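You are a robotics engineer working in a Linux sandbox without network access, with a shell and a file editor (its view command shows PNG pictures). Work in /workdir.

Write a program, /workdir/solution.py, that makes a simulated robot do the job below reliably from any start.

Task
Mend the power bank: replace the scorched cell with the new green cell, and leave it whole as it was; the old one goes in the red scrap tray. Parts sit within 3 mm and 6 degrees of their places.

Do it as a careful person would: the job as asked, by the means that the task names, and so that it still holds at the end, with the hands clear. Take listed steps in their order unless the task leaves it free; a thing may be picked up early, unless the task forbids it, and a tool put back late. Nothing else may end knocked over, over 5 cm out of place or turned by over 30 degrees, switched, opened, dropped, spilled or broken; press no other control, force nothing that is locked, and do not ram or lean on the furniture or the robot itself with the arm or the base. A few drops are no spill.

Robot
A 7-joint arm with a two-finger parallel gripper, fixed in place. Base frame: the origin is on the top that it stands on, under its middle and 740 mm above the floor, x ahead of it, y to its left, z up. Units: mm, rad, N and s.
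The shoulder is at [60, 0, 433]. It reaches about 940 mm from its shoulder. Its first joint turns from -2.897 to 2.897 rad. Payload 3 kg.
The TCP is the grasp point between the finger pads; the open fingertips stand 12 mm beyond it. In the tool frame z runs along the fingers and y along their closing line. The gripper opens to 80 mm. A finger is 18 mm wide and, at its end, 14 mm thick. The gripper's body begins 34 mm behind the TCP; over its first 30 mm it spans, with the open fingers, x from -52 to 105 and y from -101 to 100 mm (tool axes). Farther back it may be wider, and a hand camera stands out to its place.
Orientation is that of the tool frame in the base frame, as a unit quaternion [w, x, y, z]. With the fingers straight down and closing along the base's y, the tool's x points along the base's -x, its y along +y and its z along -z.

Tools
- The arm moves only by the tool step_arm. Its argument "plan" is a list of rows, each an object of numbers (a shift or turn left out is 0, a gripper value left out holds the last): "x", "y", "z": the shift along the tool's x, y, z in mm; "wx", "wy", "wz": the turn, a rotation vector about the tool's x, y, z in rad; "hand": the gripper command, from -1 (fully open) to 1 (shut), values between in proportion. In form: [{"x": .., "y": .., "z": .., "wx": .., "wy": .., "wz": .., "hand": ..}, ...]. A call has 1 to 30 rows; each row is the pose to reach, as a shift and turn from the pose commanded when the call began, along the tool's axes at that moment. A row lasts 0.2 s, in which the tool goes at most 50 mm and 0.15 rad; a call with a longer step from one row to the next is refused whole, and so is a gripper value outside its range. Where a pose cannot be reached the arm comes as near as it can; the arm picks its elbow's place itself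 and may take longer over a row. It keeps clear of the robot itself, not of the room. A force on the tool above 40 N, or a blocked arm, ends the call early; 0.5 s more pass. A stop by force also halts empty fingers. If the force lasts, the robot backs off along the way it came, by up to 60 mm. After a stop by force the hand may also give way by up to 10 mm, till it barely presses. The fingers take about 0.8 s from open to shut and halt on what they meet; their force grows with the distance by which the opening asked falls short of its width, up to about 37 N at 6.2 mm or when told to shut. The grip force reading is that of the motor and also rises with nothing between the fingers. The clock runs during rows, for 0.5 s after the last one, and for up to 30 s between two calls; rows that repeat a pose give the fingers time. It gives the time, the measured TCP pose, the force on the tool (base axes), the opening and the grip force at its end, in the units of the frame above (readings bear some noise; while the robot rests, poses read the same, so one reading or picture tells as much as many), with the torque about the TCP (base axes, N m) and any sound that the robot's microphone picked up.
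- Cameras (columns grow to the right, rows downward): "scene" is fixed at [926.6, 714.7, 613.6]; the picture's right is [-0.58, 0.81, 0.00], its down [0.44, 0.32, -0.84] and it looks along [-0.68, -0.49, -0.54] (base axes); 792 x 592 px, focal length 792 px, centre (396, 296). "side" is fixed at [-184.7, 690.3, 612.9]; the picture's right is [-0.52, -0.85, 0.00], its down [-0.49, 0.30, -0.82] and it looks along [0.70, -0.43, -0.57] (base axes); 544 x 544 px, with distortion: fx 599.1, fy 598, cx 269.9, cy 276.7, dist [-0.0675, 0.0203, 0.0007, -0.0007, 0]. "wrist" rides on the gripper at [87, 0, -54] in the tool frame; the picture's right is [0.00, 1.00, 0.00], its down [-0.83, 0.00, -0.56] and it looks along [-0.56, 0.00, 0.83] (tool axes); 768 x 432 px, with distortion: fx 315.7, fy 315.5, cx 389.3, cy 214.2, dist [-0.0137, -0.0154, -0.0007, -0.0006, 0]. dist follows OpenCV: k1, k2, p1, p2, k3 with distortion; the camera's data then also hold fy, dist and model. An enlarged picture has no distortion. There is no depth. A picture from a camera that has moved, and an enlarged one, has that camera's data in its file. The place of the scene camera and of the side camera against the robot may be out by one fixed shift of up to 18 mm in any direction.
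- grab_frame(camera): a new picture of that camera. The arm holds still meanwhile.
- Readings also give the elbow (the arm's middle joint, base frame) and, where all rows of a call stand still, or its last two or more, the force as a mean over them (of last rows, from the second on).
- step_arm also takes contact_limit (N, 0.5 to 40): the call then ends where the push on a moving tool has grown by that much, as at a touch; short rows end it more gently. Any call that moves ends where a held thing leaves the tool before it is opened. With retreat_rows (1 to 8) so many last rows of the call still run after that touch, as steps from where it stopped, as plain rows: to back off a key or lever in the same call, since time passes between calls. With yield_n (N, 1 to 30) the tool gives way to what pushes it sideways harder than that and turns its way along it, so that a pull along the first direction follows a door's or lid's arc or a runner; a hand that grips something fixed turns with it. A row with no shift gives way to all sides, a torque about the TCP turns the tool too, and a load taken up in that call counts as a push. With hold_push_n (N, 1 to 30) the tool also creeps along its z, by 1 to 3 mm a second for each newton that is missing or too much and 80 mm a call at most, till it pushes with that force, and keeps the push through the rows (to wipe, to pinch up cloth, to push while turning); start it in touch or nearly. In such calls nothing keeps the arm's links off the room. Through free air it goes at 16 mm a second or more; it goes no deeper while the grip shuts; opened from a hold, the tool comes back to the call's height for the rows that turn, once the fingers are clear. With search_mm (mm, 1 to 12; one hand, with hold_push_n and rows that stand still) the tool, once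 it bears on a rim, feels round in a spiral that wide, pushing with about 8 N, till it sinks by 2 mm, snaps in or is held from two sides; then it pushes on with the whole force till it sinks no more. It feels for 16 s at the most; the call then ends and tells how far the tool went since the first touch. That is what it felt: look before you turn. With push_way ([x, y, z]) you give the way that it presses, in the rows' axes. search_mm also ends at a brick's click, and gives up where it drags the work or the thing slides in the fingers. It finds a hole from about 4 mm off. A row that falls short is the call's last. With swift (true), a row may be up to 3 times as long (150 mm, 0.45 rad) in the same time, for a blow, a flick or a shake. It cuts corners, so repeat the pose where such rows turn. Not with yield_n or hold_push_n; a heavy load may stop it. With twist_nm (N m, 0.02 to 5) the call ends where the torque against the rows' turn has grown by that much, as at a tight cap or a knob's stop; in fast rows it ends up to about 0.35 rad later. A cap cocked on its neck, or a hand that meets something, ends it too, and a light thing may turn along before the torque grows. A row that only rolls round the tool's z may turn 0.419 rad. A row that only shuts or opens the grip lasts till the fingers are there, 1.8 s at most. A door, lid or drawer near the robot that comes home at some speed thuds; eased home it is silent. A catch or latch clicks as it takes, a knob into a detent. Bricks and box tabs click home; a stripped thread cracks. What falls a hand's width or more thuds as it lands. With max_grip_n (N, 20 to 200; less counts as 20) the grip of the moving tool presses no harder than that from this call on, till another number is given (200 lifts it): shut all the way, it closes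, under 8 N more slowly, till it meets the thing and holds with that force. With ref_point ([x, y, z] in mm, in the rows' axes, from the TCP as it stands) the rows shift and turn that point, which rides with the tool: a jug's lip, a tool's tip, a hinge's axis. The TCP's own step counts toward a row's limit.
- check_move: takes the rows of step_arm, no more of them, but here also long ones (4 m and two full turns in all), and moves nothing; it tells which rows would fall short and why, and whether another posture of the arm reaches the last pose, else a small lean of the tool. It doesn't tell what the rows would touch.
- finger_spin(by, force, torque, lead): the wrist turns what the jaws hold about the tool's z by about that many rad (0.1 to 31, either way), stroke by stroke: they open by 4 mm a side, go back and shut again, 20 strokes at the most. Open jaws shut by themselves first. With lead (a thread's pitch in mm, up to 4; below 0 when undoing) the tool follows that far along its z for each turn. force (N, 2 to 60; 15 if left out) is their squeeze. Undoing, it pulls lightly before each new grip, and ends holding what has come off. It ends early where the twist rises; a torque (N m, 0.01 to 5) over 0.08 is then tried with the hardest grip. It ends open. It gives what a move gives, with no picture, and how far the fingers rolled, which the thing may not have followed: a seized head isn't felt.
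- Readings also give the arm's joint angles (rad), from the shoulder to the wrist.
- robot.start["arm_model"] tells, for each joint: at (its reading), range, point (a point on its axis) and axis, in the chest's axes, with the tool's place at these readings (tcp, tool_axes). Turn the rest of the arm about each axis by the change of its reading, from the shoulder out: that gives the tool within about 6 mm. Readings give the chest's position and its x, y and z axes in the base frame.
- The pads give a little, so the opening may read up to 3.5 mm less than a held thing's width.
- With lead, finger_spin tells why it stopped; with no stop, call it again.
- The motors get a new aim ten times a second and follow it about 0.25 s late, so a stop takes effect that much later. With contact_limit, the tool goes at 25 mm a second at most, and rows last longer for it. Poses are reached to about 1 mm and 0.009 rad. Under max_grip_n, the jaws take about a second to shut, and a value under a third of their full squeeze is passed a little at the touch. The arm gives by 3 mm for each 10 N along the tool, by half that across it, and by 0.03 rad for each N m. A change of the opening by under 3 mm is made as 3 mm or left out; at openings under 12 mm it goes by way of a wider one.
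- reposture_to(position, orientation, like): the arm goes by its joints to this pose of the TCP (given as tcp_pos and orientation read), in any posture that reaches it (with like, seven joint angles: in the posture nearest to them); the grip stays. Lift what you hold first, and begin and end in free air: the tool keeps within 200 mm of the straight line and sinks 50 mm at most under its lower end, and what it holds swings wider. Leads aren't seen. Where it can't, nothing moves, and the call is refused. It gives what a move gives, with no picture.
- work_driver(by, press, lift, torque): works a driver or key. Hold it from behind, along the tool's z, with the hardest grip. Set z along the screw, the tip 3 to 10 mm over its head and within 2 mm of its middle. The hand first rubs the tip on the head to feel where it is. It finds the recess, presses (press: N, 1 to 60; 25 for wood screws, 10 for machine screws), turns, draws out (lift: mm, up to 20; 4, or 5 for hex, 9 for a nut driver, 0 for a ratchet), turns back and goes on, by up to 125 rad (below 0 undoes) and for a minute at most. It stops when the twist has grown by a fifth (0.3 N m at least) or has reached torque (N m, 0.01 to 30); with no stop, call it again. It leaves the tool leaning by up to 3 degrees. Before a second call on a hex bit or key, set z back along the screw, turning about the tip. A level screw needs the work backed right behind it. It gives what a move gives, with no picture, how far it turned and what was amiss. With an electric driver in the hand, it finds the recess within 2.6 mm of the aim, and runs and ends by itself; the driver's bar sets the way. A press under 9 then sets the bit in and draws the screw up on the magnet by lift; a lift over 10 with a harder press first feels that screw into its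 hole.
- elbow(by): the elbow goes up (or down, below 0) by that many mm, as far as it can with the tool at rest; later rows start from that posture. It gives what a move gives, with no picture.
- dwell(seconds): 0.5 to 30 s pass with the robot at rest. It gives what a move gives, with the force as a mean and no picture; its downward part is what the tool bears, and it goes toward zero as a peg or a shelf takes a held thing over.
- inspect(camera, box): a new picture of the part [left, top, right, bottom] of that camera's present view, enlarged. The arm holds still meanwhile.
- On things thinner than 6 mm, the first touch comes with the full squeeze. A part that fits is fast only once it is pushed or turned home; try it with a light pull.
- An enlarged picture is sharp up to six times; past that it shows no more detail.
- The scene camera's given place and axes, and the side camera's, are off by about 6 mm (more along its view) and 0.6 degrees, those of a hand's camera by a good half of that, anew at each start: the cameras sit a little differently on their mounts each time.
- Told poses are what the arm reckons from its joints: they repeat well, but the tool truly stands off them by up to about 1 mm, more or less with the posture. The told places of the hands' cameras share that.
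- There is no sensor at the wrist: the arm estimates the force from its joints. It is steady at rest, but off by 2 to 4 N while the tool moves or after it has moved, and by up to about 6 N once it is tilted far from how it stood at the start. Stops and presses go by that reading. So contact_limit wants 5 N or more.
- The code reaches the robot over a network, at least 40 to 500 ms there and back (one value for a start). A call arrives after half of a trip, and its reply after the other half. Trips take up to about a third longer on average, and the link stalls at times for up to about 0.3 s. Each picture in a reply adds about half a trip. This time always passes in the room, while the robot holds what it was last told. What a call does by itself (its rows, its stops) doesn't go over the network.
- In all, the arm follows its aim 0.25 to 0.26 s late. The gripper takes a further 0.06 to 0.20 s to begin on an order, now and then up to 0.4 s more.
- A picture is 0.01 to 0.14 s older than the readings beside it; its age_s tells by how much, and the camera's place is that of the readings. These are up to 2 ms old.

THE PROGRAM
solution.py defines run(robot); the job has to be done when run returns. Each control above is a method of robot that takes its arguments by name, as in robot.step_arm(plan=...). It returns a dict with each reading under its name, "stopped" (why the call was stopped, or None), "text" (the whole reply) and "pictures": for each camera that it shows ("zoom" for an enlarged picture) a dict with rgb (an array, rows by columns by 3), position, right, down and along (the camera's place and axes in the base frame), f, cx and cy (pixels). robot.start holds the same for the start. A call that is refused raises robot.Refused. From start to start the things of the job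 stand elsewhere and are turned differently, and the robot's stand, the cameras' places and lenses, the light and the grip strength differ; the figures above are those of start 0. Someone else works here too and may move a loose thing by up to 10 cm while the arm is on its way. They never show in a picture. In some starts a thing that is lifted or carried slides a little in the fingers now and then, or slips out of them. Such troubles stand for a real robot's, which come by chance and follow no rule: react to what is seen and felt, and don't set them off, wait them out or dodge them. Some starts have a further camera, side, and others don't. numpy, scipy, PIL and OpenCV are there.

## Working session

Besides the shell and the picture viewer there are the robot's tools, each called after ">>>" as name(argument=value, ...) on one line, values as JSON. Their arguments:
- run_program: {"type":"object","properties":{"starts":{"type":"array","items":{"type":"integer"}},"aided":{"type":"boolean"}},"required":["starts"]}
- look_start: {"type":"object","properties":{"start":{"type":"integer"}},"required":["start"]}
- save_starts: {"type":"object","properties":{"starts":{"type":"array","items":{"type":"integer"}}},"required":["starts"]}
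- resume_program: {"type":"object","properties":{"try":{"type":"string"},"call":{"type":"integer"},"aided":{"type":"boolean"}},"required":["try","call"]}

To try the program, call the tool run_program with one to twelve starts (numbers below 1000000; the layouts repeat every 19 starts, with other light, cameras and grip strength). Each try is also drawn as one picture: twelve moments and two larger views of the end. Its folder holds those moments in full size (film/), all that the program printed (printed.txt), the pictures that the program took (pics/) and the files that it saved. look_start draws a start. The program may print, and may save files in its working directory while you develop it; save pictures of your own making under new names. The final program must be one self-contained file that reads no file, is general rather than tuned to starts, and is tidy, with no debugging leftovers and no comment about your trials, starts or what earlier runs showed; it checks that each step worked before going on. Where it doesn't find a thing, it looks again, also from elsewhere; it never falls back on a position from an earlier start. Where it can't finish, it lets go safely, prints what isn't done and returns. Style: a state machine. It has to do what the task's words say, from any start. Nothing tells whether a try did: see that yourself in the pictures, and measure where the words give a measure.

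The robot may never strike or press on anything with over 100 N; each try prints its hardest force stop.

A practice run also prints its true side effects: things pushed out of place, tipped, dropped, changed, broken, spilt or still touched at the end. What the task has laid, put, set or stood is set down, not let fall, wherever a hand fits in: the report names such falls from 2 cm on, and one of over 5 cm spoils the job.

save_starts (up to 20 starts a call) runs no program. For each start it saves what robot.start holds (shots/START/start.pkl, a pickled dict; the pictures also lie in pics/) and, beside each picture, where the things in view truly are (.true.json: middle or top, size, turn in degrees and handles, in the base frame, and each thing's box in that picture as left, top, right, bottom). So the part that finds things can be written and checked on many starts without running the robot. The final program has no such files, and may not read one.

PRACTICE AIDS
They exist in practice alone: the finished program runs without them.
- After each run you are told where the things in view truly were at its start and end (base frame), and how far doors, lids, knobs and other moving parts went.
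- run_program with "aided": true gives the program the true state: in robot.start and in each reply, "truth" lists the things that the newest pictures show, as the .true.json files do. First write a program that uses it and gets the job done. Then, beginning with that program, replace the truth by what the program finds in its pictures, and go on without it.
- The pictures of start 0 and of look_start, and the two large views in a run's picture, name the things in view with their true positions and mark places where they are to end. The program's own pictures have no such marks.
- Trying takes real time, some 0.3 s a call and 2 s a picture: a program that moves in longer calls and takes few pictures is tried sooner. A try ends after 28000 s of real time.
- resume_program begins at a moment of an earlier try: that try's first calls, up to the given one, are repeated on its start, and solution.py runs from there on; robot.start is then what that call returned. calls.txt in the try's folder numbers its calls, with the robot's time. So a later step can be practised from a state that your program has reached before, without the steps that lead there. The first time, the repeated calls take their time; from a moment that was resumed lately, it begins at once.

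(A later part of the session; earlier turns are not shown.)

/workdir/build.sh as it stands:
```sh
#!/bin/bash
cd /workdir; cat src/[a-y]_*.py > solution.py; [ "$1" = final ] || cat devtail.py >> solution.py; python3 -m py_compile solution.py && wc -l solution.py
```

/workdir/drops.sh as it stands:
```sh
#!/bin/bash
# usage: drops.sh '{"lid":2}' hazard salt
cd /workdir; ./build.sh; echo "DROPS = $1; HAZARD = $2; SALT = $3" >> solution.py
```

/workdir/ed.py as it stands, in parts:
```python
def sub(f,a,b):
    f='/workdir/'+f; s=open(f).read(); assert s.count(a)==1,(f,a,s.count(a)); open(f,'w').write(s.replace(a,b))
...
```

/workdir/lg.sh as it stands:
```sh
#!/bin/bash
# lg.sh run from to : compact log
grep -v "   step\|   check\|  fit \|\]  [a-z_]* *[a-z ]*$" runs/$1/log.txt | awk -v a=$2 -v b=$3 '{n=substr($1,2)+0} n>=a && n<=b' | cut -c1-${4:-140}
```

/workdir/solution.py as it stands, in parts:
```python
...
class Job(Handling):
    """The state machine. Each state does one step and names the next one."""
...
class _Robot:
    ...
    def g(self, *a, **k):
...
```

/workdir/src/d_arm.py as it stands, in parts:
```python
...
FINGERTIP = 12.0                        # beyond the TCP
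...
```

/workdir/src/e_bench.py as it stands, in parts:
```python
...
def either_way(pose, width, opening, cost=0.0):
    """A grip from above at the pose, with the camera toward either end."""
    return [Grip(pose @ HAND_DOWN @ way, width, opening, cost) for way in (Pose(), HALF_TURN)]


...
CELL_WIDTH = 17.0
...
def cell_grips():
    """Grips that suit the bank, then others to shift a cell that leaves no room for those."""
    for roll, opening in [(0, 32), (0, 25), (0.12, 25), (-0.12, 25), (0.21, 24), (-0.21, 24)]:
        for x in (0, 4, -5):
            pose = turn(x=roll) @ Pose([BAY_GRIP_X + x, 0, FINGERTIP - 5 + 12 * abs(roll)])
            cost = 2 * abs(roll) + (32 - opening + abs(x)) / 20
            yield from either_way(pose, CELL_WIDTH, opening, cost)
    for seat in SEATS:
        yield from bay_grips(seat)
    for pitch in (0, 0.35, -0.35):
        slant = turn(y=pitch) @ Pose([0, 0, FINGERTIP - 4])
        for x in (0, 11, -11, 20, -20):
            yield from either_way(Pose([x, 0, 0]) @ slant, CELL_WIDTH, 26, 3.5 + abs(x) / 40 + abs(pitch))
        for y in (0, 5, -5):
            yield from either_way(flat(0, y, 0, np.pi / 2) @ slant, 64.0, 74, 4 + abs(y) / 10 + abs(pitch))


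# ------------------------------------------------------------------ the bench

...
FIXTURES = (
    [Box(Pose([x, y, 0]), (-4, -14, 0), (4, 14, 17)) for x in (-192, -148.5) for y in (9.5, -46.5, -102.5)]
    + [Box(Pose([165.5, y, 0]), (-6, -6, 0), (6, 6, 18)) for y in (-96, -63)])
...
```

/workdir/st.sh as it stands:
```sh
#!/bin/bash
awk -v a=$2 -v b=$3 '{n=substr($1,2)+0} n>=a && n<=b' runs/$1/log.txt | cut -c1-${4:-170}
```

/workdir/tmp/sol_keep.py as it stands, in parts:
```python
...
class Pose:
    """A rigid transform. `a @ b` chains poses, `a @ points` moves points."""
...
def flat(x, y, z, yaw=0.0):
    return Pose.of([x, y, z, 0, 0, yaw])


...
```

```bash
cd /workdir && grep -n "DROP\|SETBACK" runs/037_start1/log.txt | head -8; ./lg.sh 037_start1 135 215 190; echo ------; grep -n "DROP" runs/037_start15/log.txt runs/037_start13/log.txt; ls runs/037_start1/pics | tail -5
```

```text
153:[105] DROP scorched cell row 7 of 13
155:[105] SETBACK the scorched cell has left the fingers
264:[159] DROP new cell row 6 of 21
266:[159] SETBACK the new cell has left the fingers
282:[166] SETBACK there is no way to grip the new cell
293:[169] SETBACK there is no way to grip the new cell
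304:[172] SETBACK there is no way to grip the new cell
315:[175] SETBACK there is no way to grip the new cell
[138] SCRAP_OLD_CELL
[141]    TRUTH {'scorched cell': ([428.0, 17.0, 19.0], 135.0, 15)}
[141]   found scrap tray [-184.99, 84.94, 6.0, 0.0, 0.0, -0.01]
[141]   tray_is_filled -> True
[141] INSERT_NEW_CELL
[144]   found new cell [-233.37, -57.78, 15.22, 0.0, 0.0, 62.66]
[146]   grip [ 0.   -1.98  9.31  0.    3.12  0.33] [17.   24.    1.02]
[157]    TRUTH {'green cell': ([292.0, -48.0, 53.0], -162.0, 4)}
[157]   hold [-0.58  0.21 12.34] [-0.   -0.19 -0.09]
[159] DROP new cell row 6 of 21
[159] SETBACK the new cell has left the fingers
[159] INSERT_NEW_CELL
[162]    TRUTH {'green cell': ([359.0, -80.0, 17.0], 178.0, 17)}
[166]   found new cell [-164.76, -32.98, 15.22, 0.0, 0.0, 42.85]
[166] SETBACK there is no way to grip the new cell
[166] INSERT_NEW_CELL
[169]   found new cell [-164.98, -33.25, 15.22, 0.0, 0.0, 42.99]
[169] SETBACK there is no way to grip the new cell
[169] INSERT_NEW_CELL
[172]   found new cell [-164.93, -33.04, 15.22, 0.0, 0.0, 43.01]
[172] SETBACK there is no way to grip the new cell
[172] INSERT_NEW_CELL
[175]   found new cell [-164.99, -33.06, 15.22, 0.0, 0.0, 43.01]
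[175] SETBACK there is no way to grip the new cell
[175] INSERT_NEW_CELL
[178]   found new cell [-164.81, -33.31, 15.22, 0.0, 0.0, 43.01]
[178] SETBACK there is no way to grip the new cell
[178] INSERT_NEW_CELL
[181]   found new cell [-164.89, -33.29, 15.22, 0.0, 0.0, 43.0]
[181] SETBACK there is no way to grip the new cell
[181] INSERT_NEW_CELL
[184]   found new cell [-164.83, -33.35, 15.22, 0.0, 0.0, 43.01]
[184] SETBACK there is no way to grip the new cell
[184] INSERT_NEW_CELL
[187]   found new cell [-164.85, -33.27, 15.22, 0.0, 0.0, 43.03]
[187] SETBACK there is no way to grip the new cell
[187] INSERT_NEW_CELL
[190]   found new cell [-164.88, -33.25, 15.22, 0.0, 0.0, 43.0]
[190] SETBACK there is no way to grip the new cell
[190] INSERT_NEW_CELL
[193]   found new cell [-164.88, -33.25, 15.22, 0.0, 0.0, 43.01]
[193] SETBACK there is no way to grip the new cell
[193] INSERT_NEW_CELL
[196]   found new cell [-164.87, -33.26, 15.22, 0.0, 0.0, 43.0]
[196] SETBACK there is no way to grip the new cell
[196] INSERT_NEW_CELL
[199]   found new cell [-164.87, -33.26, 15.22, 0.0, 0.0, 42.99]
[199] SETBACK there is no way to grip the new cell
[199] INSERT_NEW_CELL
[202]   found new cell [-164.87, -33.26, 15.22, 0.0, 0.0, 43.0]
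[202] SETBACK there is no way to grip the new cell
------
runs/037_start15/log.txt:209:[134] DROP new cell row 3 of 21
runs/037_start13/log.txt:154:[105] DROP scorched cell row 5 of 13
226_zoom.png
230_zoom.json
230_zoom.png
233_zoom.json
233_zoom.png
```

View /workdir/runs/037_start1/film.png

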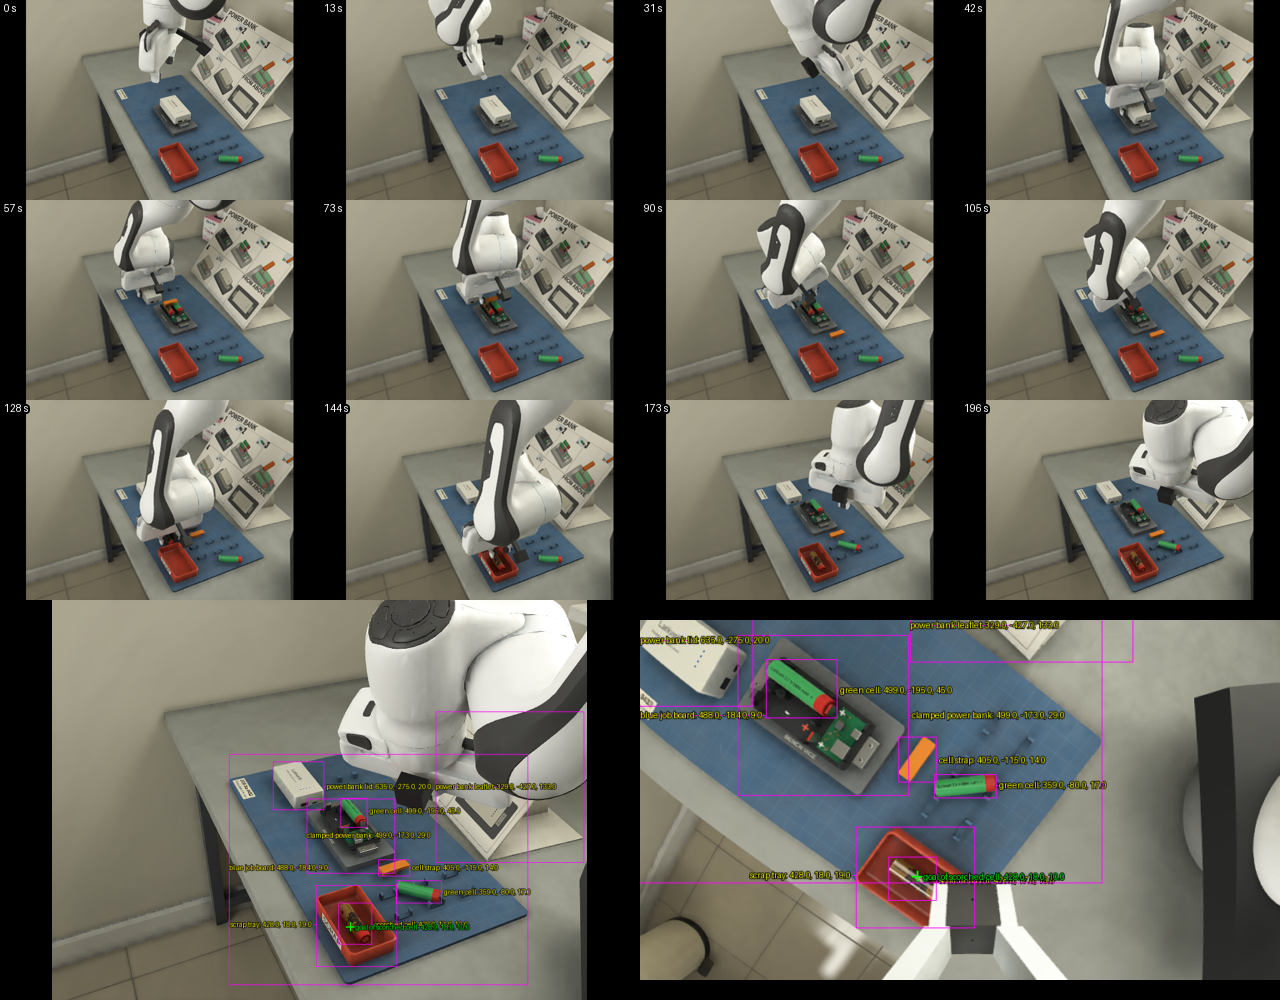

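```bash
cd /workdir && n=0; for d in runs/*/; do [ -f $d/log.txt ] || continue; if ! grep -q "DROP" $d/log.txt; then n=$((n+1)); grep -H "SETBACK.*left the fingers" $d/log.txt; fi; done; echo "runs without injection: $n"
```

```text
runs/018_start3//log.txt:[105] SETBACK the scorched cell has left the fingers
runs/019_start4//log.txt:[158] SETBACK the new cell has left the fingers
runs/021_start15//log.txt:[132] SETBACK the new cell has left the fingers
runs/021_start18//log.txt:[48] SETBACK the lid has left the fingers
runs/021_start18//log.txt:[133] SETBACK the scorched cell has left the fingers
runs/021_start7//log.txt:[105] SETBACK the scorched cell has left the fingers
runs/027_start7//log.txt:[193] SETBACK the lid has left the fingers
runs/034_start1006//log.txt:[137] SETBACK the new cell has left the fingers
runs/035_start1015//log.txt:[106] SETBACK the scorched cell has left the fingers
runs/035_start1016//log.txt:[130] SETBACK the new cell has left the fingers
runs/035_start1059//log.txt:[102] SETBACK the scorched cell has left the fingers
runs without injection: 73
```

```bash
cd /workdir && for r in 037_start13 037_start15 037_start1 037_start2 037_start5 037_start10 037_start18 037_start16; do echo "== $r"; grep -n -A1 -B2 "DROP" runs/$r/log.txt | cut -c1-150; done
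```

```text
== 037_start13
152-[103]   offset [ 0.   -1.16  1.94] side 15.55
153-[103]  carry
154:[105] DROP scorched cell row 5 of 13
155-[105]    step 13  t 117.5 [368.6, 351.2, 72.4] F [-0.6, -0.6, -0.6] T [0.17, -0.07, 0.14] w 0.0 ['heard: thud'] Q [1.363, 0.665, -0.394, 2.316, 0.
== 037_start15
207-[132]   hold [-2.7   1.26  7.53] [ 0.    2.62 -0.05]
208-[132]  carry
209:[134] DROP new cell row 3 of 21
210-[134]    step 21  t 155.1 [278.3, 254.0, 84.4] F [-2.7, 0.8, 0.6] T [-0.11, -0.26, 0.07] w 0.0  Q [0.496, 0.506, 0.084, 2.588, -1.756, 0.023, -0.0
== 037_start1
151-[103]   offset [ 0.   -0.81  1.62] side 15.55
152-[103]  carry
153:[105] DROP scorched cell row 7 of 13
154-[105]    step 13  t 109.2 [450.0, -9.5, 68.8] F [0.0, -0.6, -0.8] T [0.09, 0.02, 0.18] w 0.0  Q [0.358, 0.562, -0.206, 2.571, 0.651, 0.108, 0.311]
--
262-[157]   hold [-0.58  0.21 12.34] [-0.   -0.19 -0.09]
263-[157]  carry
264:[159] DROP new cell row 6 of 21
265-[159]    step 21  t 166.9 [389.3, -91.9, 87.8] F [-1.1, 0.5, -0.4] T [-0.16, -0.19, 0.07] w 0.0  Q [-0.059, 0.459, 0.012, 2.721, 0.916, -0.051, -0
== 037_start2
144-[100]    step 2  t 99.9 [437.3, 299.1, 53.4] F [-0.1, 0.9, 0.7] T [0.2, 0.14, -0.1] w 16.8  Q [0.866, 0.71, -0.131, 2.154, -0.351, 0.581, 1.073] E
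145-[101]    step 8  t 102.1 [437.2, 298.7, 65.4] F [0.3, 1.6, -2.8] T [-0.1, 0.05, -0.08] w 16.8  Q [0.866, 0.677, -0.131, 2.169, -0.349, 0.597, 1.06
146:[102] DROP scorched cell row 0 of 2
147-[102]    step 2  t 104.2 [437.1, 298.4, 74.9] F [0.6, 1.4, -1.9] T [-0.08, -0.04, -0.08] w 0.0  Q [0.866, 0.651, -0.129, 2.182, -0.347, 0.611, 1.0
--
267-[160]  park
268-[160]  carry
269:[162] DROP new cell row 2 of 15
270-[162]    step 15  t 173.3 [420.4, 320.0, 79.4] F [0.5, 0.3, -1.2] T [0.06, -0.06, -0.1] w 0.0  Q [0.983, 0.637, -0.202, 2.21, -0.061, 0.557, 1.058
== 037_start5
152-[104]   offset [ 0.    1.19 -0.02] side 15.55
153-[104]  carry
154:[106] DROP scorched cell row 0 of 13
155-[106]    step 13  t 119.6 [469.7, 309.9, 84.2] F [0.2, -1.4, 1.9] T [0.27, -0.07, 0.02] w 0.0  Q [0.977, 0.684, -0.26, 2.112, -0.145, 0.606, 0.881
--
268-[161]   hold [-4.16  1.31  7.89] [ 0.   -0.18  0.  ]
269-[161]  carry
270:[163] DROP new cell row 4 of 17
271-[163]    step 17  t 188.2 [334.7, 308.2, 82.8] F [-0.5, -0.8, 0.0] T [0.02, 0.09, -0.16] w 0.0  Q [1.255, 0.539, -0.304, 2.485, 0.44, 0.328, 1.014
== 037_start10
160-[103]   offset [0.   0.66 0.69] side 15.55
161-[103]  carry
162:[105] DROP scorched cell row 5 of 13
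163-[105]    step 13  t 126.4 [366.0, 350.7, 72.3] F [-0.8, -0.6, -0.6] T [0.19, -0.09, -0.01] w 0.0  Q [0.918, 0.599, -0.058, 2.342, -0.229, 0.326, 1
== 037_start18
205-[131]   hold [-5.03  0.18  9.8 ] [ 0.   -0.17  0.11]
206-[131]  carry
207:[133] DROP new cell row 0 of 21
208-[133]    step 21  t 138.1 [480.6, 380.6, 85.1] F [1.9, 1.0, 0.4] T [-0.24, 0.38, 0.14] w 0.0  Q [0.194, 0.798, 0.482, 2.037, -0.803, 0.483, -0.543
== 037_start16
205-[131]   hold [-5.39 -0.41 11.48] [ 0.   -0.31 -0.21]
206-[131]  carry
207:[133] DROP new cell row 8 of 21
208-[133]    step 21  t 143.4 [348.5, -43.6, 85.8] F [1.9, 0.2, 1.6] T [-0.04, 0.29, -0.1] w 0.0  Q [-0.024, 0.497, 0.147, 2.615, 1.977, -0.089, -2.20
```

```bash
cd /workdir && for p in "018_start3 105" "019_start4 158" "021_start15 132" "021_start18 133" "021_start7 105" "034_start1006 137" "035_start1015 106" "035_start1016 130" "035_start1059 102"; do set -- $p; echo "== $1"; ./st.sh $1 $(($2-3)) $2 135 | grep -v "  fit\|check" | tail -6; ./lg.sh $1 $(($2+1)) $(($2+25)) 120 | grep "found.*cell\|filled" | head -2; tail -1 runs/$1/printed.txt | cut -c1-100; done
```

```text
== 018_start3
[102]    step 1  t 149.0 [486.3, 200.2, 53.3] F [1.2, 0.9, 0.1] T [-0.06, 0.08, -0.13] w 22.0 
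[103]    step 1  t 150.3 [486.1, 199.3, 53.7] F [2.6, -0.6, -0.1] T [-0.07, 0.06, -0.12] w 16.8 
[104]    step 2  t 151.7 [486.2, 199.2, 53.8] F [0.7, 0.0, -0.5] T [-0.01, 0.03, -0.18] w 16.8 
[105]    step 8  t 154.3 [485.6, 199.7, 66.1] F [0.9, 0.6, 1.6] T [0.01, 0.01, -0.21] w 0.0 ['stopped in row 8: the held thing left the
[105] SETBACK the scorched cell has left the fingers
[105]  back_off
Not done: putting the strap back; putting the lid back; checking the result
== 019_start4
[156]    TRUTH {'green cell': ([436.0, -203.0, 52.0], 135.0, 2)}
[156]   hold [-2.64 -0.18 11.77] [  0.     0.36 -90.47]
[156]  park
[158]    step 7  t 206.8 [430.5, -218.2, 67.8] F [1.5, 1.3, 0.5] T [-0.23, 0.05, 0.02] w 0.0 ['stopped in row 4: the held thing left th
[158] SETBACK the new cell has left the fingers
[158]  back_off
Not done: putting in the new cell; putting the strap back; putting the lid back; checking the result
== 021_start15
[129]    step 1  t 144.1 [251.5, 241.1, 23.7] F [-1.2, 0.4, 3.2] T [-0.12, -0.07, 0.19] w 17.0 
[130]    step 2  t 145.2 [251.6, 241.1, 23.7] F [-1.2, 0.7, 3.2] T [-0.13, -0.08, 0.2] w 17.0 
[131]    step 8  t 147.4 [251.3, 241.4, 36.2] F [-0.2, 0.1, 0.2] T [0.05, -0.11, -0.09] w 17.0 
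[132]    step 2  t 148.7 [251.5, 241.8, 60.7] F [-1.2, 1.3, -0.6] T [-0.14, -0.13, 0.01] w 0.0 ['stopped in row 2: the held thing left 
[132] SETBACK the new cell has left the fingers
[132]  back_off
The power bank is mended and the scorched cell is in the scrap tray.
== 021_start18
[131]    TRUTH {'scorched cell': ([491.0, 296.0, 67.0], 180.0, 1)}
[131]   hold [-3.72 -0.41 10.5 ] [-0.   -0.21  0.26]
[131]   offset [ 0.   -1.09  2.02] side 15.55
[133]    step 13  t 130.6 [348.0, 354.4, 70.5] F [2.3, 1.6, -1.3] T [-0.34, 0.28, -0.03] w 0.0 ['stopped in row 9: the held thing left 
[133] SETBACK the scorched cell has left the fingers
[133]  back_off
[137]   tray_is_filled -> False
Not done: putting in the new cell; putting the strap back; putting the lid back; checking the result
== 021_start7
[103]    TRUTH {'scorched cell': ([486.0, -138.0, 67.0], 135.0, 3)}
[103]   hold [-3.88  0.33  9.8 ] [0.   0.11 0.21]
[103]   offset [ 0.   -0.23  0.48] side 15.55
[105]    step 13  t 116.6 [477.2, -97.2, 83.7] F [-0.5, -0.2, -0.5] T [-0.1, 0.06, 0.22] w 0.0 ['stopped in row 4: the held thing left 
[105] SETBACK the scorched cell has left the fingers
[105]  back_off
[109]   tray_is_filled -> False
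Not done: putting the scorched cell in the scrap tray; putting in the new cell; putting the strap ba
== 034_start1006
[134]    step 2  t 173.0 [479.1, 385.7, 22.8] F [0.9, -1.9, 1.5] T [0.32, 0.02, 0.12] w 31.9  Q [0.304, 0.939, 0.368, 1.936, -0.794, 0.
[135]    step 1  t 174.2 [479.1, 385.7, 22.9] F [0.9, -1.4, 1.7] T [0.28, 0.03, 0.13] w 17.1  Q [0.304, 0.939, 0.368, 1.936, -0.794, 0.
[136]    step 2  t 175.4 [479.1, 385.7, 22.9] F [1.0, -1.5, 1.8] T [0.29, 0.04, 0.12] w 17.1  Q [0.304, 0.939, 0.368, 1.936, -0.794, 0.
[137]    step 8  t 178.0 [479.8, 386.5, 36.5] F [0.6, -0.7, 0.8] T [0.09, 0.14, -0.08] w 0.0 ['stopped in row 8: the held thing left th
[137] SETBACK the new cell has left the fingers
[137]  back_off
[141]   found new cell [4.3, 112.09, 15.22, 0.0, 0.0, 108.74]
The power bank is mended and the scorched cell is in the scrap tray.
== 035_start1015
[104]   hold [-4.35 -0.03  9.44] [0.   0.48 0.06]
[104]   offset [ 0.   -0.57  0.91] side 15.55
[104]  carry
[106]    step 13  t 113.5 [343.8, 356.9, 69.1] F [2.6, -1.0, -0.6] T [0.15, 0.45, 0.0] w 0.0 ['stopped in row 10: the held thing left t
[106] SETBACK the scorched cell has left the fingers
[106]  back_off
[110]   tray_is_filled -> False
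[117]   found scorched cell [-92.15, 68.49, 15.22, 0.0, 0.0, -3.46]
The power bank is mended and the scorched cell is in the scrap tray.
== 035_start1016
[127]    step 1  t 169.6 [371.4, 338.7, 23.9] F [0.2, 0.1, 1.2] T [0.1, 0.2, 0.17] w 17.0  Q [0.798, 0.74, 0.01, 2.365, -0.091, 0.03, -
[128]    step 2  t 170.8 [371.4, 338.7, 23.9] F [0.2, 0.1, 1.2] T [0.11, 0.19, 0.18] w 17.0  Q [0.798, 0.74, 0.01, 2.365, -0.091, 0.03,
[129]    step 8  t 173.2 [371.5, 339.1, 35.9] F [0.8, -0.9, -1.7] T [0.17, 0.14, 0.17] w 17.0  Q [0.794, 0.702, 0.014, 2.384, -0.093, 0
[130]    step 3  t 174.6 [371.1, 339.2, 61.6] F [-0.3, 0.0, -1.3] T [0.09, 0.09, 0.16] w 0.0 ['stopped in row 3: the held thing left th
[130] SETBACK the new cell has left the fingers
[130]  back_off
[138]   found new cell [-103.83, 49.49, 15.22, 0.0, 0.0, 95.12]
The power bank is mended and the scorched cell is in the scrap tray.
== 035_start1059
[99]    step 2  t 119.0 [249.8, 363.7, 54.1] F [-1.6, 1.4, 2.6] T [-0.15, -0.28, 0.07] w 22.1  Q [1.07, 0.609, -0.005, 2.382, 0.803, 0.
[100]    step 1  t 120.1 [249.5, 363.7, 54.1] F [-3.0, 1.3, 2.5] T [-0.18, -0.25, 0.11] w 16.8  Q [1.068, 0.609, -0.003, 2.382, 0.81, 0
[101]    step 2  t 121.2 [249.5, 363.7, 54.1] F [-2.1, 1.1, 2.1] T [-0.17, -0.27, 0.12] w 16.8  Q [1.068, 0.609, -0.003, 2.382, 0.81, 0
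[102]    step 8  t 123.8 [249.6, 363.1, 66.7] F [-1.1, -0.4, 2.8] T [-0.07, -0.28, -0.04] w 0.0 ['stopped in row 8: the held thing left
[102] SETBACK the scorched cell has left the fingers
[102]  back_off
[106]   tray_is_filled -> False
[109]   found scorched cell [16.51, 15.33, 44.4, 0.0, 0.0, -0.03]
The power bank is mended and the scorched cell is in the scrap tray.
```

```bash
cd /workdir && cp -r src tmp/src_before_tip && python3 - <<'EOF'
exec(open('ed.py').read())
sub(E, '''            yield from either_way(flat(0, y, 0, np.pi / 2) @ slant, 64.0, 74, 4 + abs(y) / 10 + abs(pitch))
''', '''            yield from either_way(flat(0, y, 0, np.pi / 2) @ slant, 64.0, 74, 4 + abs(y) / 10 + abs(pitch))
    for x, rise in product((0, 11, -11), (0, 1.5)):         # by the very tips, over low things
        yield from either_way(Pose([x, 0, FINGERTIP + rise]), CELL_WIDTH, 26, 6 + rise + abs(x) / 40)
''')
sub(E, "(4, 14, 17))", "(4, 14, 16))")
EOF
./drops.sh '{"scorched cell":1,"new cell":1}' 0.08 77; cat ed.py; cat dev.py | head -40
```

```text
1731 solution.py
def sub(f,a,b):
    f='/workdir/'+f; s=open(f).read(); assert s.count(a)==1,(f,a,s.count(a)); open(f,'w').write(s.replace(a,b))
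def between(f,a,b,new):
    f='/workdir/'+f; s=open(f).read(); i=s.index(a); j=s.index(b,i) if b else len(s); open(f,'w').write(s[:i]+new+s[j:])
A,B,V,D,E,J,T='src/a_core.py','src/b_shapes.py','src/c_vision.py','src/d_arm.py','src/e_bench.py','src/f_job.py','devtail.py'
import pickle,sys,glob,json
from scipy.optimize import least_squares
exec(''.join(open(f).read() for f in sorted(glob.glob('/workdir/src/[a-y]_*.py'))))
np.set_printoptions(suppress=True,precision=3,linewidth=160)
EYE=Eye(); EYE.gain=np.array([.9136,1,1.105]); EYE.error=Pose.of([-1.008,2.18,-2.19,.0001,.0068,-.0058])
def load(f,eye=EYE):
    r=pickle.load(open(f,'rb')); d=dict(list(r['pictures'].values())[0])
    if 'dist' in d:
        K=np.array([[d['f'],0,d['cx']],[0,d['fy'],d['cy']],[0,0,1]]);K2=K.copy();K2[1,1]=d['f']
        d['rgb']=cv2.undistort(d['rgb'],K,np.array(d['dist']),None,K2)
    p=Picture(d,eye); p.ext=r.get('ext'); return p
def draw(p,shape,pose,im=None,sc=1):
    if im is None: im=cv2.resize(np.clip(p.raw,0,255).astype(np.uint8)[:,:,::-1],None,fx=sc,fy=sc,interpolation=cv2.INTER_CUBIC).copy()
    for e in find_edges(p,shape,pose,1.5):
        uv=p.project(pose@e.points); err=((uv-e.pixels)*e.normals).sum(1)/e.scale
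        for u,f,er in zip(uv,e.found,err):
            cv2.circle(im,tuple(int(round((x+.5)*sc-.5)) for x in u),1,(0,255,0) if f and abs(er)<.3 else (0,255,255) if f and abs(er)<.6 else (255,0,255),-1)
    return im
def sheet(ims,cols,out='/workdir/tmp/m.png',sc=1):
    ims=[cv2.resize(i,None,fx=sc,fy=sc,interpolation=cv2.INTER_AREA) for i in ims]
    H=max(i.shape[0] for i in ims);W=max(i.shape[1] for i in ims);rows=-(-len(ims)//cols)
    a=np.zeros((H*rows,W*cols,3),np.uint8)
    for k,i in enumerate(ims): a[k//cols*H:k//cols*H+i.shape[0],k%cols*W:k%cols*W+i.shape[1]]=i if i.ndim==3 else i[...,None]
    cv2.imwrite(out,a)
def shapefit(pics,make,par,pose,freedom,it=4,reach=(3,2,1,1)):
    """fit shape parameters + pose"""
    par=np.array(par,float); p0=par.copy(); free=np.flatnonzero(freedom)
    for w in reach:
        sh=make(par); E=[e for p in pics for e in find_edges(p,sh,pose,w)]
        # attach each edge point to its solid's support function
        def res(v):
            six=np.zeros(6); six[free]=v[:len(free)]; P=pose@Pose.of(six); s=make(v[len(free):]); out=[]
            for e,k in zip(E,K):
                uv=e.picture.project(P@s[k].points)
                out.append((((uv@e.normals.T).max(0)-(e.pixels*e.normals).sum(1))/e.scale)[e.found])
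            return np.r_[np.concatenate(out),(v[len(free):]-p0)*.05]
        K=[sh.index(s) for p in pics for s,_,_ in outline(p,sh,pose)]
        s=least_squares(res,np.r_[np.zeros(len(free)),par],loss='cauchy',f_scale=w/5,diff_step=None,x_scale='jac',max_nfev=15)
        six=np.zeros(6); six[free]=s.x[:len(free)]; pose=pose@Pose.of(six); par=s.x[len(free):]
    return par,pose,np.median(np.abs(s.fun))
```

>>> run_program(starts=[1], aided=true)

```text
start 1: the program ran to its end; ended at 287 s after 279 calls; force stops 0; side effects: none; picture: runs/038_start1/film.png
truly, at the start (base frame, mm): green cell middle [293.0, -49.0, 15.0], turned -162.0 degrees; power bank lid middle [499.0, -173.0, 49.0], turned 135.0 degrees; red scrap tray top [428.0, 18.0, 10.0], turned 135.0 degrees; scrap tray middle [428.0, 18.0, 19.0], turned 135.0 degrees; clamped power bank middle [499.0, -173.0, 29.0], turned 135.0 degrees; blue job board middle [488.0, -184.0, 9.0], turned 135.0 degrees
truly, at the end (base frame, mm): green cell middle [521.0, -174.0, 45.0], turned 135.0 degrees; power bank lid middle [499.0, -173.0, 49.0], turned 135.0 degrees; scorched cell middle [428.0, 17.0, 19.0], turned 135.0 degrees; red scrap tray top [428.0, 18.0, 10.0], turned 135.0 degrees; clamped power bank middle [499.0, -173.0, 29.0], turned 135.0 degrees; blue job board middle [488.0, -184.0, 9.0], turned 135.0 degrees; scrap tray middle [428.0, 18.0, 19.0], turned 135.0 degrees; power bank leaflet middle [329.0, -427.0, 133.0], turned 129.0 degrees
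While putting the scorched cell in the scrap tray: the scorched cell has left the fingers.
While putting the scorched cell in the scrap tray: the scorched cell is not where it was expected.
While putting in the new cell: the new cell has left the fingers.
The power bank is mended and the scorched cell is in the scrap tray.
```

```bash
cd /workdir && ./lg.sh 038_start1 100 215 150
```

```text
[105]    TRUTH {'scorched cell': ([521.0, -174.0, 67.0], 135.0, 2)}
[105]   hold [-2.62 -0.5  10.12] [0.   0.51 0.31]
[105]   offset [ 0.   -0.77  1.08] side 15.55
[107] DROP scorched cell row 7 of 13
[107] SETBACK the scorched cell has left the fingers
[108] SCRAP_OLD_CELL
[111]    TRUTH {'scorched cell': ([484.0, -69.0, 15.0], 136.0, 13)}
[111]   found scrap tray [-185.14, 84.62, 6.0, 0.0, 0.0, -0.0]
[111]   tray_is_filled -> False
[118]   found scorched cell [-82.66, 62.12, 19.86, -1.27, -11.32, -2.24]
[120]   grip [-9.    1.98  9.31 -0.    3.12 -0.33] [17.   24.    1.07]
[121] SETBACK the scorched cell is not where it was expected
[122] SCRAP_OLD_CELL
[125]   found scrap tray [-185.09, 84.86, 6.0, 0.0, 0.0, -0.01]
[125]   tray_is_filled -> False
[128]   found scorched cell [-83.68, 64.04, 15.22, 0.0, 0.0, 0.72]
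[130]   grip [-9.    0.    7.    0.    3.14  0.  ] [17.   32.    0.25]
[140]    TRUTH {'scorched cell': ([484.0, -69.0, 52.0], 136.0, 13)}
[140]   hold [-9.51 -0.97  8.41] [ 0.   -0.04  0.25]
[143]    TRUTH {'scorched cell': ([428.0, 18.0, 54.0], 135.0, 14)}
[143]   hold [-9.37 -0.94  8.8 ] [0.   0.06 0.28]
[143]   carry -> True [-185.09, 84.86, 19.2, 0.0, 0.0, -0.01]
[150] SCRAP_OLD_CELL
[153]    TRUTH {'scorched cell': ([428.0, 17.0, 19.0], 135.0, 15)}
[153]   found scrap tray [-184.87, 84.63, 6.0, 0.0, 0.0, -0.0]
[153]   tray_is_filled -> True
[153] INSERT_NEW_CELL
[156]   found new cell [-232.79, -58.09, 15.22, 0.0, 0.0, 62.62]
[158]   grip [ 0.   -1.98  9.31  0.    3.12  0.33] [17.   24.    1.02]
[168]    TRUTH {'green cell': ([292.0, -48.0, 52.0], -162.0, 0)}
[168]   hold [-0.31 -0.13 11.16] [ 0.   -0.35 -0.13]
[170] DROP new cell row 6 of 21
[170] SETBACK the new cell has left the fingers
[170] INSERT_NEW_CELL
[173]    TRUTH {'green cell': ([346.0, -74.0, 21.0], 177.0, 17)}
[177]   found new cell [-177.38, -38.38, 20.58, 0.6, 9.87, 41.99]
[179]   grip [-4.   -1.98  9.31  0.    3.12  0.33] [17.   24.    0.82]
[189]    TRUTH {'green cell': ([346.0, -74.0, 58.0], 177.0, 17)}
[189]   hold [-3.72 -0.23 10.4 ] [-0.    0.69 -0.31]
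[192]    TRUTH {'green cell': ([521.0, -173.0, 70.0], 135.0, 47)}
[192]   hold [-3.73 -0.3  10.63] [0.   0.93 0.1 ]
[192]   carry -> True [16.0, 15.55, 44.4, -22.0, 0.0, -0.0]
[193]    TRUTH {'green cell': ([521.0, -174.0, 70.0], 135.0, 47)}
[198] INSERT_NEW_CELL
[201]    TRUTH {'green cell': ([521.0, -174.0, 45.0], 135.0, 45)}
[201]   found new cell [16.36, 15.54, 44.4, 0.0, 0.0, 0.2]
[204]   cells_match -> True
[204] FIT_STRAP
[207]   found strap [-107.13, -11.99, 21.7, 0.0, 0.0, 0.05]
[209]   grip [0.   0.   3.6  0.   3.14 0.  ] [47. 60.  0.]
```

```bash
cd /workdir && ./build.sh && cat >> solution.py <<'EOF'
_take0 = Job.take; _first = [True]
def _take(self, part):
    if part is self.new and _first[0]:
        _first[0] = False; keep = part.grips
        part.grips = [g for g in keep if g.cost >= 7.4]
        try: return _take0(self, part)
        finally: part.grips = keep
    return _take0(self, part)
Job.take = _take
EOF
```

```text
1731 solution.py
```

>>> run_program(starts=[2,8,18,16], aided=true)

```text
start 2: the program ran to its end; ended at 294 s after 286 calls; force stops 0; side effects: none; picture: runs/039_start2/film.png
truly, at the start (base frame, mm): green cell middle [214.0, 267.0, 15.0], turned -85.0 degrees; power bank lid middle [425.0, 280.0, 49.0], turned -180.0 degrees; red scrap tray top [240.0, 365.0, 10.0], turned -180.0 degrees; power bank leaflet middle [401.0, -27.0, 133.0], turned 172.0 degrees; clamped power bank middle [425.0, 280.0, 29.0], turned -180.0 degrees; blue job board middle [425.0, 265.0, 9.0], turned -180.0 degrees; scrap tray middle [240.0, 365.0, 19.0], turned -180.0 degrees
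truly, at the end (base frame, mm): green cell middle [441.0, 296.0, 45.0], turned 180.0 degrees; power bank lid middle [425.0, 280.0, 49.0], turned -180.0 degrees; scorched cell middle [240.0, 365.0, 19.0], turned 180.0 degrees; red scrap tray top [240.0, 365.0, 10.0], turned 180.0 degrees; clamped power bank middle [425.0, 280.0, 29.0], turned -180.0 degrees; blue job board middle [425.0, 265.0, 9.0], turned -180.0 degrees; scrap tray middle [240.0, 365.0, 19.0], turned 180.0 degrees; power bank leaflet middle [401.0, -27.0, 133.0], turned 172.0 degrees
While putting the scorched cell in the scrap tray: the scorched cell has left the fingers.
While putting in the new cell: the fingers missed the new cell.
While putting the lid back: the lid has left the fingers.
The power bank is mended and the scorched cell is in the scrap tray.

start 8: the program ran to its end; ended at 287 s after 220 calls; force stops 0; side effects: none; picture: runs/039_start8/film.png
truly, at the start (base frame, mm): green cell middle [248.0, 211.0, 15.0], turned 42.0 degrees; power bank lid middle [475.0, 280.0, 49.0], turned -180.0 degrees; red scrap tray top [290.0, 365.0, 10.0], turned -180.0 degrees; clamped power bank middle [475.0, 280.0, 29.0], turned -180.0 degrees; blue job board middle [475.0, 265.0, 9.0], turned -180.0 degrees; power bank leaflet middle [456.0, -24.0, 133.0], turned -175.0 degrees; scrap tray middle [290.0, 365.0, 19.0], turned -180.0 degrees
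truly, at the end (base frame, mm): green cell middle [491.0, 296.0, 45.0], turned -180.0 degrees; power bank lid middle [475.0, 280.0, 49.0], turned -180.0 degrees; scorched cell middle [290.0, 366.0, 19.0], turned 180.0 degrees; red scrap tray top [290.0, 365.0, 10.0], turned 180.0 degrees; clamped power bank middle [475.0, 280.0, 29.0], turned -180.0 degrees; blue job board middle [475.0, 265.0, 9.0], turned 180.0 degrees; scrap tray middle [290.0, 365.0, 19.0], turned 180.0 degrees; power bank leaflet middle [456.0, -24.0, 133.0], turned -175.0 degrees
The power bank is mended and the scorched cell is in the scrap tray.

start 18: the program ran to its end; ended at 237 s after 231 calls; force stops 0; side effects: none; picture: runs/039_start18/film.png
truly, at the start (base frame, mm): green cell middle [479.0, 391.0, 15.0], turned -71.0 degrees; power bank lid middle [475.0, 280.0, 49.0], turned -180.0 degrees; red scrap tray top [290.0, 365.0, 10.0], turned -180.0 degrees; power bank leaflet middle [407.0, -38.0, 133.0], turned 178.0 degrees; clamped power bank middle [475.0, 280.0, 29.0], turned -180.0 degrees; blue job board middle [475.0, 265.0, 9.0], turned -180.0 degrees; scrap tray middle [290.0, 365.0, 19.0], turned -180.0 degrees
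truly, at the end (base frame, mm): green cell middle [491.0, 296.0, 45.0], turned 180.0 degrees; power bank lid middle [475.0, 280.0, 49.0], turned -180.0 degrees; scorched cell middle [289.0, 362.0, 19.0], turned -180.0 degrees; red scrap tray top [290.0, 365.0, 10.0], turned 180.0 degrees; clamped power bank middle [475.0, 280.0, 29.0], turned 180.0 degrees; blue job board middle [475.0, 265.0, 9.0], turned 180.0 degrees; scrap tray middle [290.0, 365.0, 19.0], turned 180.0 degrees; power bank leaflet middle [407.0, -38.0, 133.0], turned 178.0 degrees
While putting in the new cell: the new cell has left the fingers.
The power bank is mended and the scorched cell is in the scrap tray.

start 16: the program ran to its end; ended at 261 s after 248 calls; force stops 0; side effects: none; picture: runs/039_start16/film.png
truly, at the start (base frame, mm): green cell middle [262.0, -6.0, 15.0], turned -122.0 degrees; power bank lid middle [463.0, -138.0, 49.0], turned 135.0 degrees; red scrap tray top [392.0, 53.0, 10.0], turned 135.0 degrees; clamped power bank middle [463.0, -138.0, 29.0], turned 135.0 degrees; scrap tray middle [392.0, 53.0, 19.0], turned 135.0 degrees; blue job board middle [453.0, -148.0, 9.0], turned 135.0 degrees; power bank leaflet middle [232.0, -331.0, 133.0], turned 136.0 degrees
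truly, at the end (base frame, mm): green cell middle [485.0, -139.0, 45.0], turned 135.0 degrees; power bank lid middle [463.0, -138.0, 49.0], turned 135.0 degrees; scorched cell middle [392.0, 53.0, 19.0], turned 135.0 degrees; red scrap tray top [392.0, 53.0, 10.0], turned 135.0 degrees; clamped power bank middle [463.0, -138.0, 29.0], turned 135.0 degrees; blue job board middle [453.0, -149.0, 9.0], turned 135.0 degrees; scrap tray middle [392.0, 53.0, 19.0], turned 135.0 degrees; power bank leaflet middle [232.0, -331.0, 133.0], turned 136.0 degrees
While putting in the new cell: the new cell has to be gripped anew.
While putting the lid back: the lid is not where it was expected.
The power bank is mended and the scorched cell is in the scrap tray.
```

```bash
cd /workdir && for s in 2 8 18 16; do echo "== $s"; n=$(grep -n "INSERT_NEW_CELL" runs/039_start$s/log.txt | head -1 | sed 's/.*\[\([0-9]*\)\].*/\1/'); ./lg.sh 039_start$s $n $((n+32)) 130 | head -14; ./st.sh 039_start$s $((n+6)) $((n+16)) 100 | grep "step" | awk '{print $1, $(NF-1), $NF}' | tr '\n' ' '; echo; done;  grep -n -B12 "SETBACK the lid is not where" runs/039_start16/log.txt | cut -c1-170
```

```text
== 2
[141]    TRUTH {'scorched cell': ([240.0, 365.0, 19.0], 180.0, 8), 'scrap tray': ([240.0, 365.0, 19.0], 180.0, 0)}
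[141]   found scrap tray [-184.75, 84.89, 6.0, 0.0, 0.0, 0.01]
[141]   tray_is_filled -> True
[141] INSERT_NEW_CELL
[144]   found new cell [-210.95, -13.14, 15.22, 0.0, 0.0, 95.3]
[146]   grip [ 0.    0.   13.5   0.    3.14  0.  ] [17.  26.   7.5]
[152] SETBACK the fingers missed the new cell
[156] INSERT_NEW_CELL
[159]    TRUTH {'green cell': ([213.0, 267.0, 15.0], -85.0, 0)}
[159]   found new cell [-211.28, -12.98, 15.22, 0.0, 0.0, 95.46]
[161]   grip [-9.    0.    7.    0.    3.14  0.  ] [17.   32.    0.25]
[171]    TRUTH {'green cell': ([212.0, 268.0, 52.0], -85.0, 1)}
[171]   hold [-9.61 -0.09  9.2 ] [ 0.   -0.04  0.1 ]
[148] Q [0.6 [149] [-0.06, -0.06, [150] Q [0. [151] 0.0 ['stopp [152] Q [0. [153] Q [0.8 [155] Q [ 
== 8
[118]    TRUTH {'scorched cell': ([290.0, 366.0, 19.0], 180.0, 23)}
[118]   found scrap tray [-184.84, 85.48, 6.0, 0.0, 0.0, -0.05]
[118]   tray_is_filled -> True
[118] INSERT_NEW_CELL
[121]   found new cell [-226.95, -68.41, 15.22, 0.0, 0.0, -138.47]
[124]   grip [ 0.    0.   13.5   0.    3.14  0.  ] [17.  26.   7.5]
[134]    TRUTH {'green cell': ([249.0, 210.0, 53.0], 42.0, 4)}
[134]   hold [-0.85  1.09 15.56] [ 0.   -0.24  0.08]
[139]    TRUTH {'green cell': ([493.0, 294.0, 71.0], -180.0, 26)}
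[139]   hold [-2.53  0.09 15.39] [ 0.    0.   -0.01]
[139]   carry -> True [16.0, 15.55, 44.4, -22.0, 0.0, 0.0]
[145] INSERT_NEW_CELL
[148]    TRUTH {'green cell': ([491.0, 296.0, 45.0], -180.0, 29)}
[148]   found new cell [16.3, 16.14, 44.4, 0.0, 0.0, -0.02]
[124] 26.1 Q [126] 26.1 Q [127] Q [ [128] [-0.18, -0.1 [129] Q [0 [130] Q [ [131] Q [ [132] 16.2 Q [133] Q [ 
== 18
[116]    TRUTH {'scorched cell': ([289.0, 362.0, 19.0], -180.0, 40), 'scrap tray': ([290.0, 365.0, 19.0], -180.0, 0)}
[116]   found scrap tray [-184.96, 84.79, 6.0, 0.0, 0.0, 0.06]
[116]   tray_is_filled -> True
[116] INSERT_NEW_CELL
[119]   found new cell [4.03, 110.93, 15.22, 0.0, 0.0, 109.41]
[121]   grip [ 0.    0.   13.5   0.    3.14  0.  ] [17.  26.   7.5]
[130] SETBACK the new cell has left the fingers
[131] INSERT_NEW_CELL
[134]    TRUTH {'green cell': ([481.0, 392.0, 15.0], -71.0, 15)}
[134]   found new cell [5.99, 111.64, 15.22, 0.0, 0.0, 108.97]
[136]   grip [-4.    0.    7.    0.    3.14  0.  ] [17. 32.  0.]
[146]    TRUTH {'green cell': ([480.0, 392.0, 52.0], -71.0, 16), 'power bank lid': ([643.0, 303.0, 20.0], -180.0, 0)}
[146]   hold [-4.68  0.04  8.98] [ 0.   -0.04  0.07]
[123] Q [0. [124] Q [0 [125] [-0.03, 0.16 [126] Q [0.2 [127] Q [0.2 [128] Q [0. [129] Q [0. [130] 0.0 ['stoppe [131] Q [0.1 
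== 16
[116]    TRUTH {'scorched cell': ([392.0, 53.0, 19.0], 135.0, 30)}
[116]   found scrap tray [-185.03, 85.03, 6.0, 0.0, 0.0, 0.01]
[116]   tray_is_filled -> True
[116] INSERT_NEW_CELL
[119]   found new cell [-234.68, -49.13, 15.22, 0.0, 0.0, 102.74]
[121]   grip [11.    0.   13.5   0.    3.14  0.  ] [17.   26.    7.78]
[131]    TRUTH {'green cell': ([261.0, -5.0, 52.0], -123.0, 2)}
[131]   hold [ 9.98  0.05 15.66] [-0.    0.03  0.06]
[134]    TRUTH {'green cell': ([480.0, -21.0, 54.0], 135.0, 1)}
[134]   hold [ 9.17 -1.28 15.34] [ 0.    0.37 -0.1 ]
[134]   carry -> True [-72.0, 96.0, 15.22, 0.0, 0.0, 0.0]
[140] SETBACK the new cell has to be gripped anew
[141] INSERT_NEW_CELL
[144]    TRUTH {'green cell': ([480.0, -19.0, 15.0], 135.0, 0)}
[123] Q [1.02 [124] Q [1.03 [125] [-0.31, -0.02, [126] Q [1. [127] Q [1. [128] Q [1. [129] Q [1.02 [130] Q [1.03 
327-[201]  find lid
328-[201]  study lid
329-[203]    step 5  t 213.5 [621.5, -264.3, 131.1] F [1.0, 1.8, -0.3] T [-0.1, 0.2, 0.18] w 59.1  Q [-0.017, 1.066, -0.649, 1.367, 0.684, 1.452, -0.047] E [367.0, -56.0,
330-[204]   fit white [204] [167.96, 23.35, 34.2, 0.0, 0.78, -0.02] sup 1.00
331-[204]   found lid [167.96, 23.35, 33.1, 0.0, 0.0, -0.02]
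332-[204]  take lid
333-[204]  approach lid
334-[206]    step 5  t 215.6 [598.5, -239.9, 68.1] F [0.1, 2.6, 0.5] T [-0.38, 0.18, 0.07] w 59.1  Q [0.243, 0.958, -0.63, 1.904, 0.97, 0.621, -0.241] E [359.9, 23.8, 560
335-[206]   grip [  0.     0.   -10.     0.     3.14   0.  ] [58.6 74.   0. ]
336-[206]  confirm lid
337-[207]    TRUTH {'power bank lid': ([654.0, -225.0, 20.0], 134.0, 0)}
338-[207]   fit white [207] [167.96, 23.31, 33.1, 0.0, 0.0, 0.08] sup 0.00
339:[207] SETBACK the lid is not where it was expected
```

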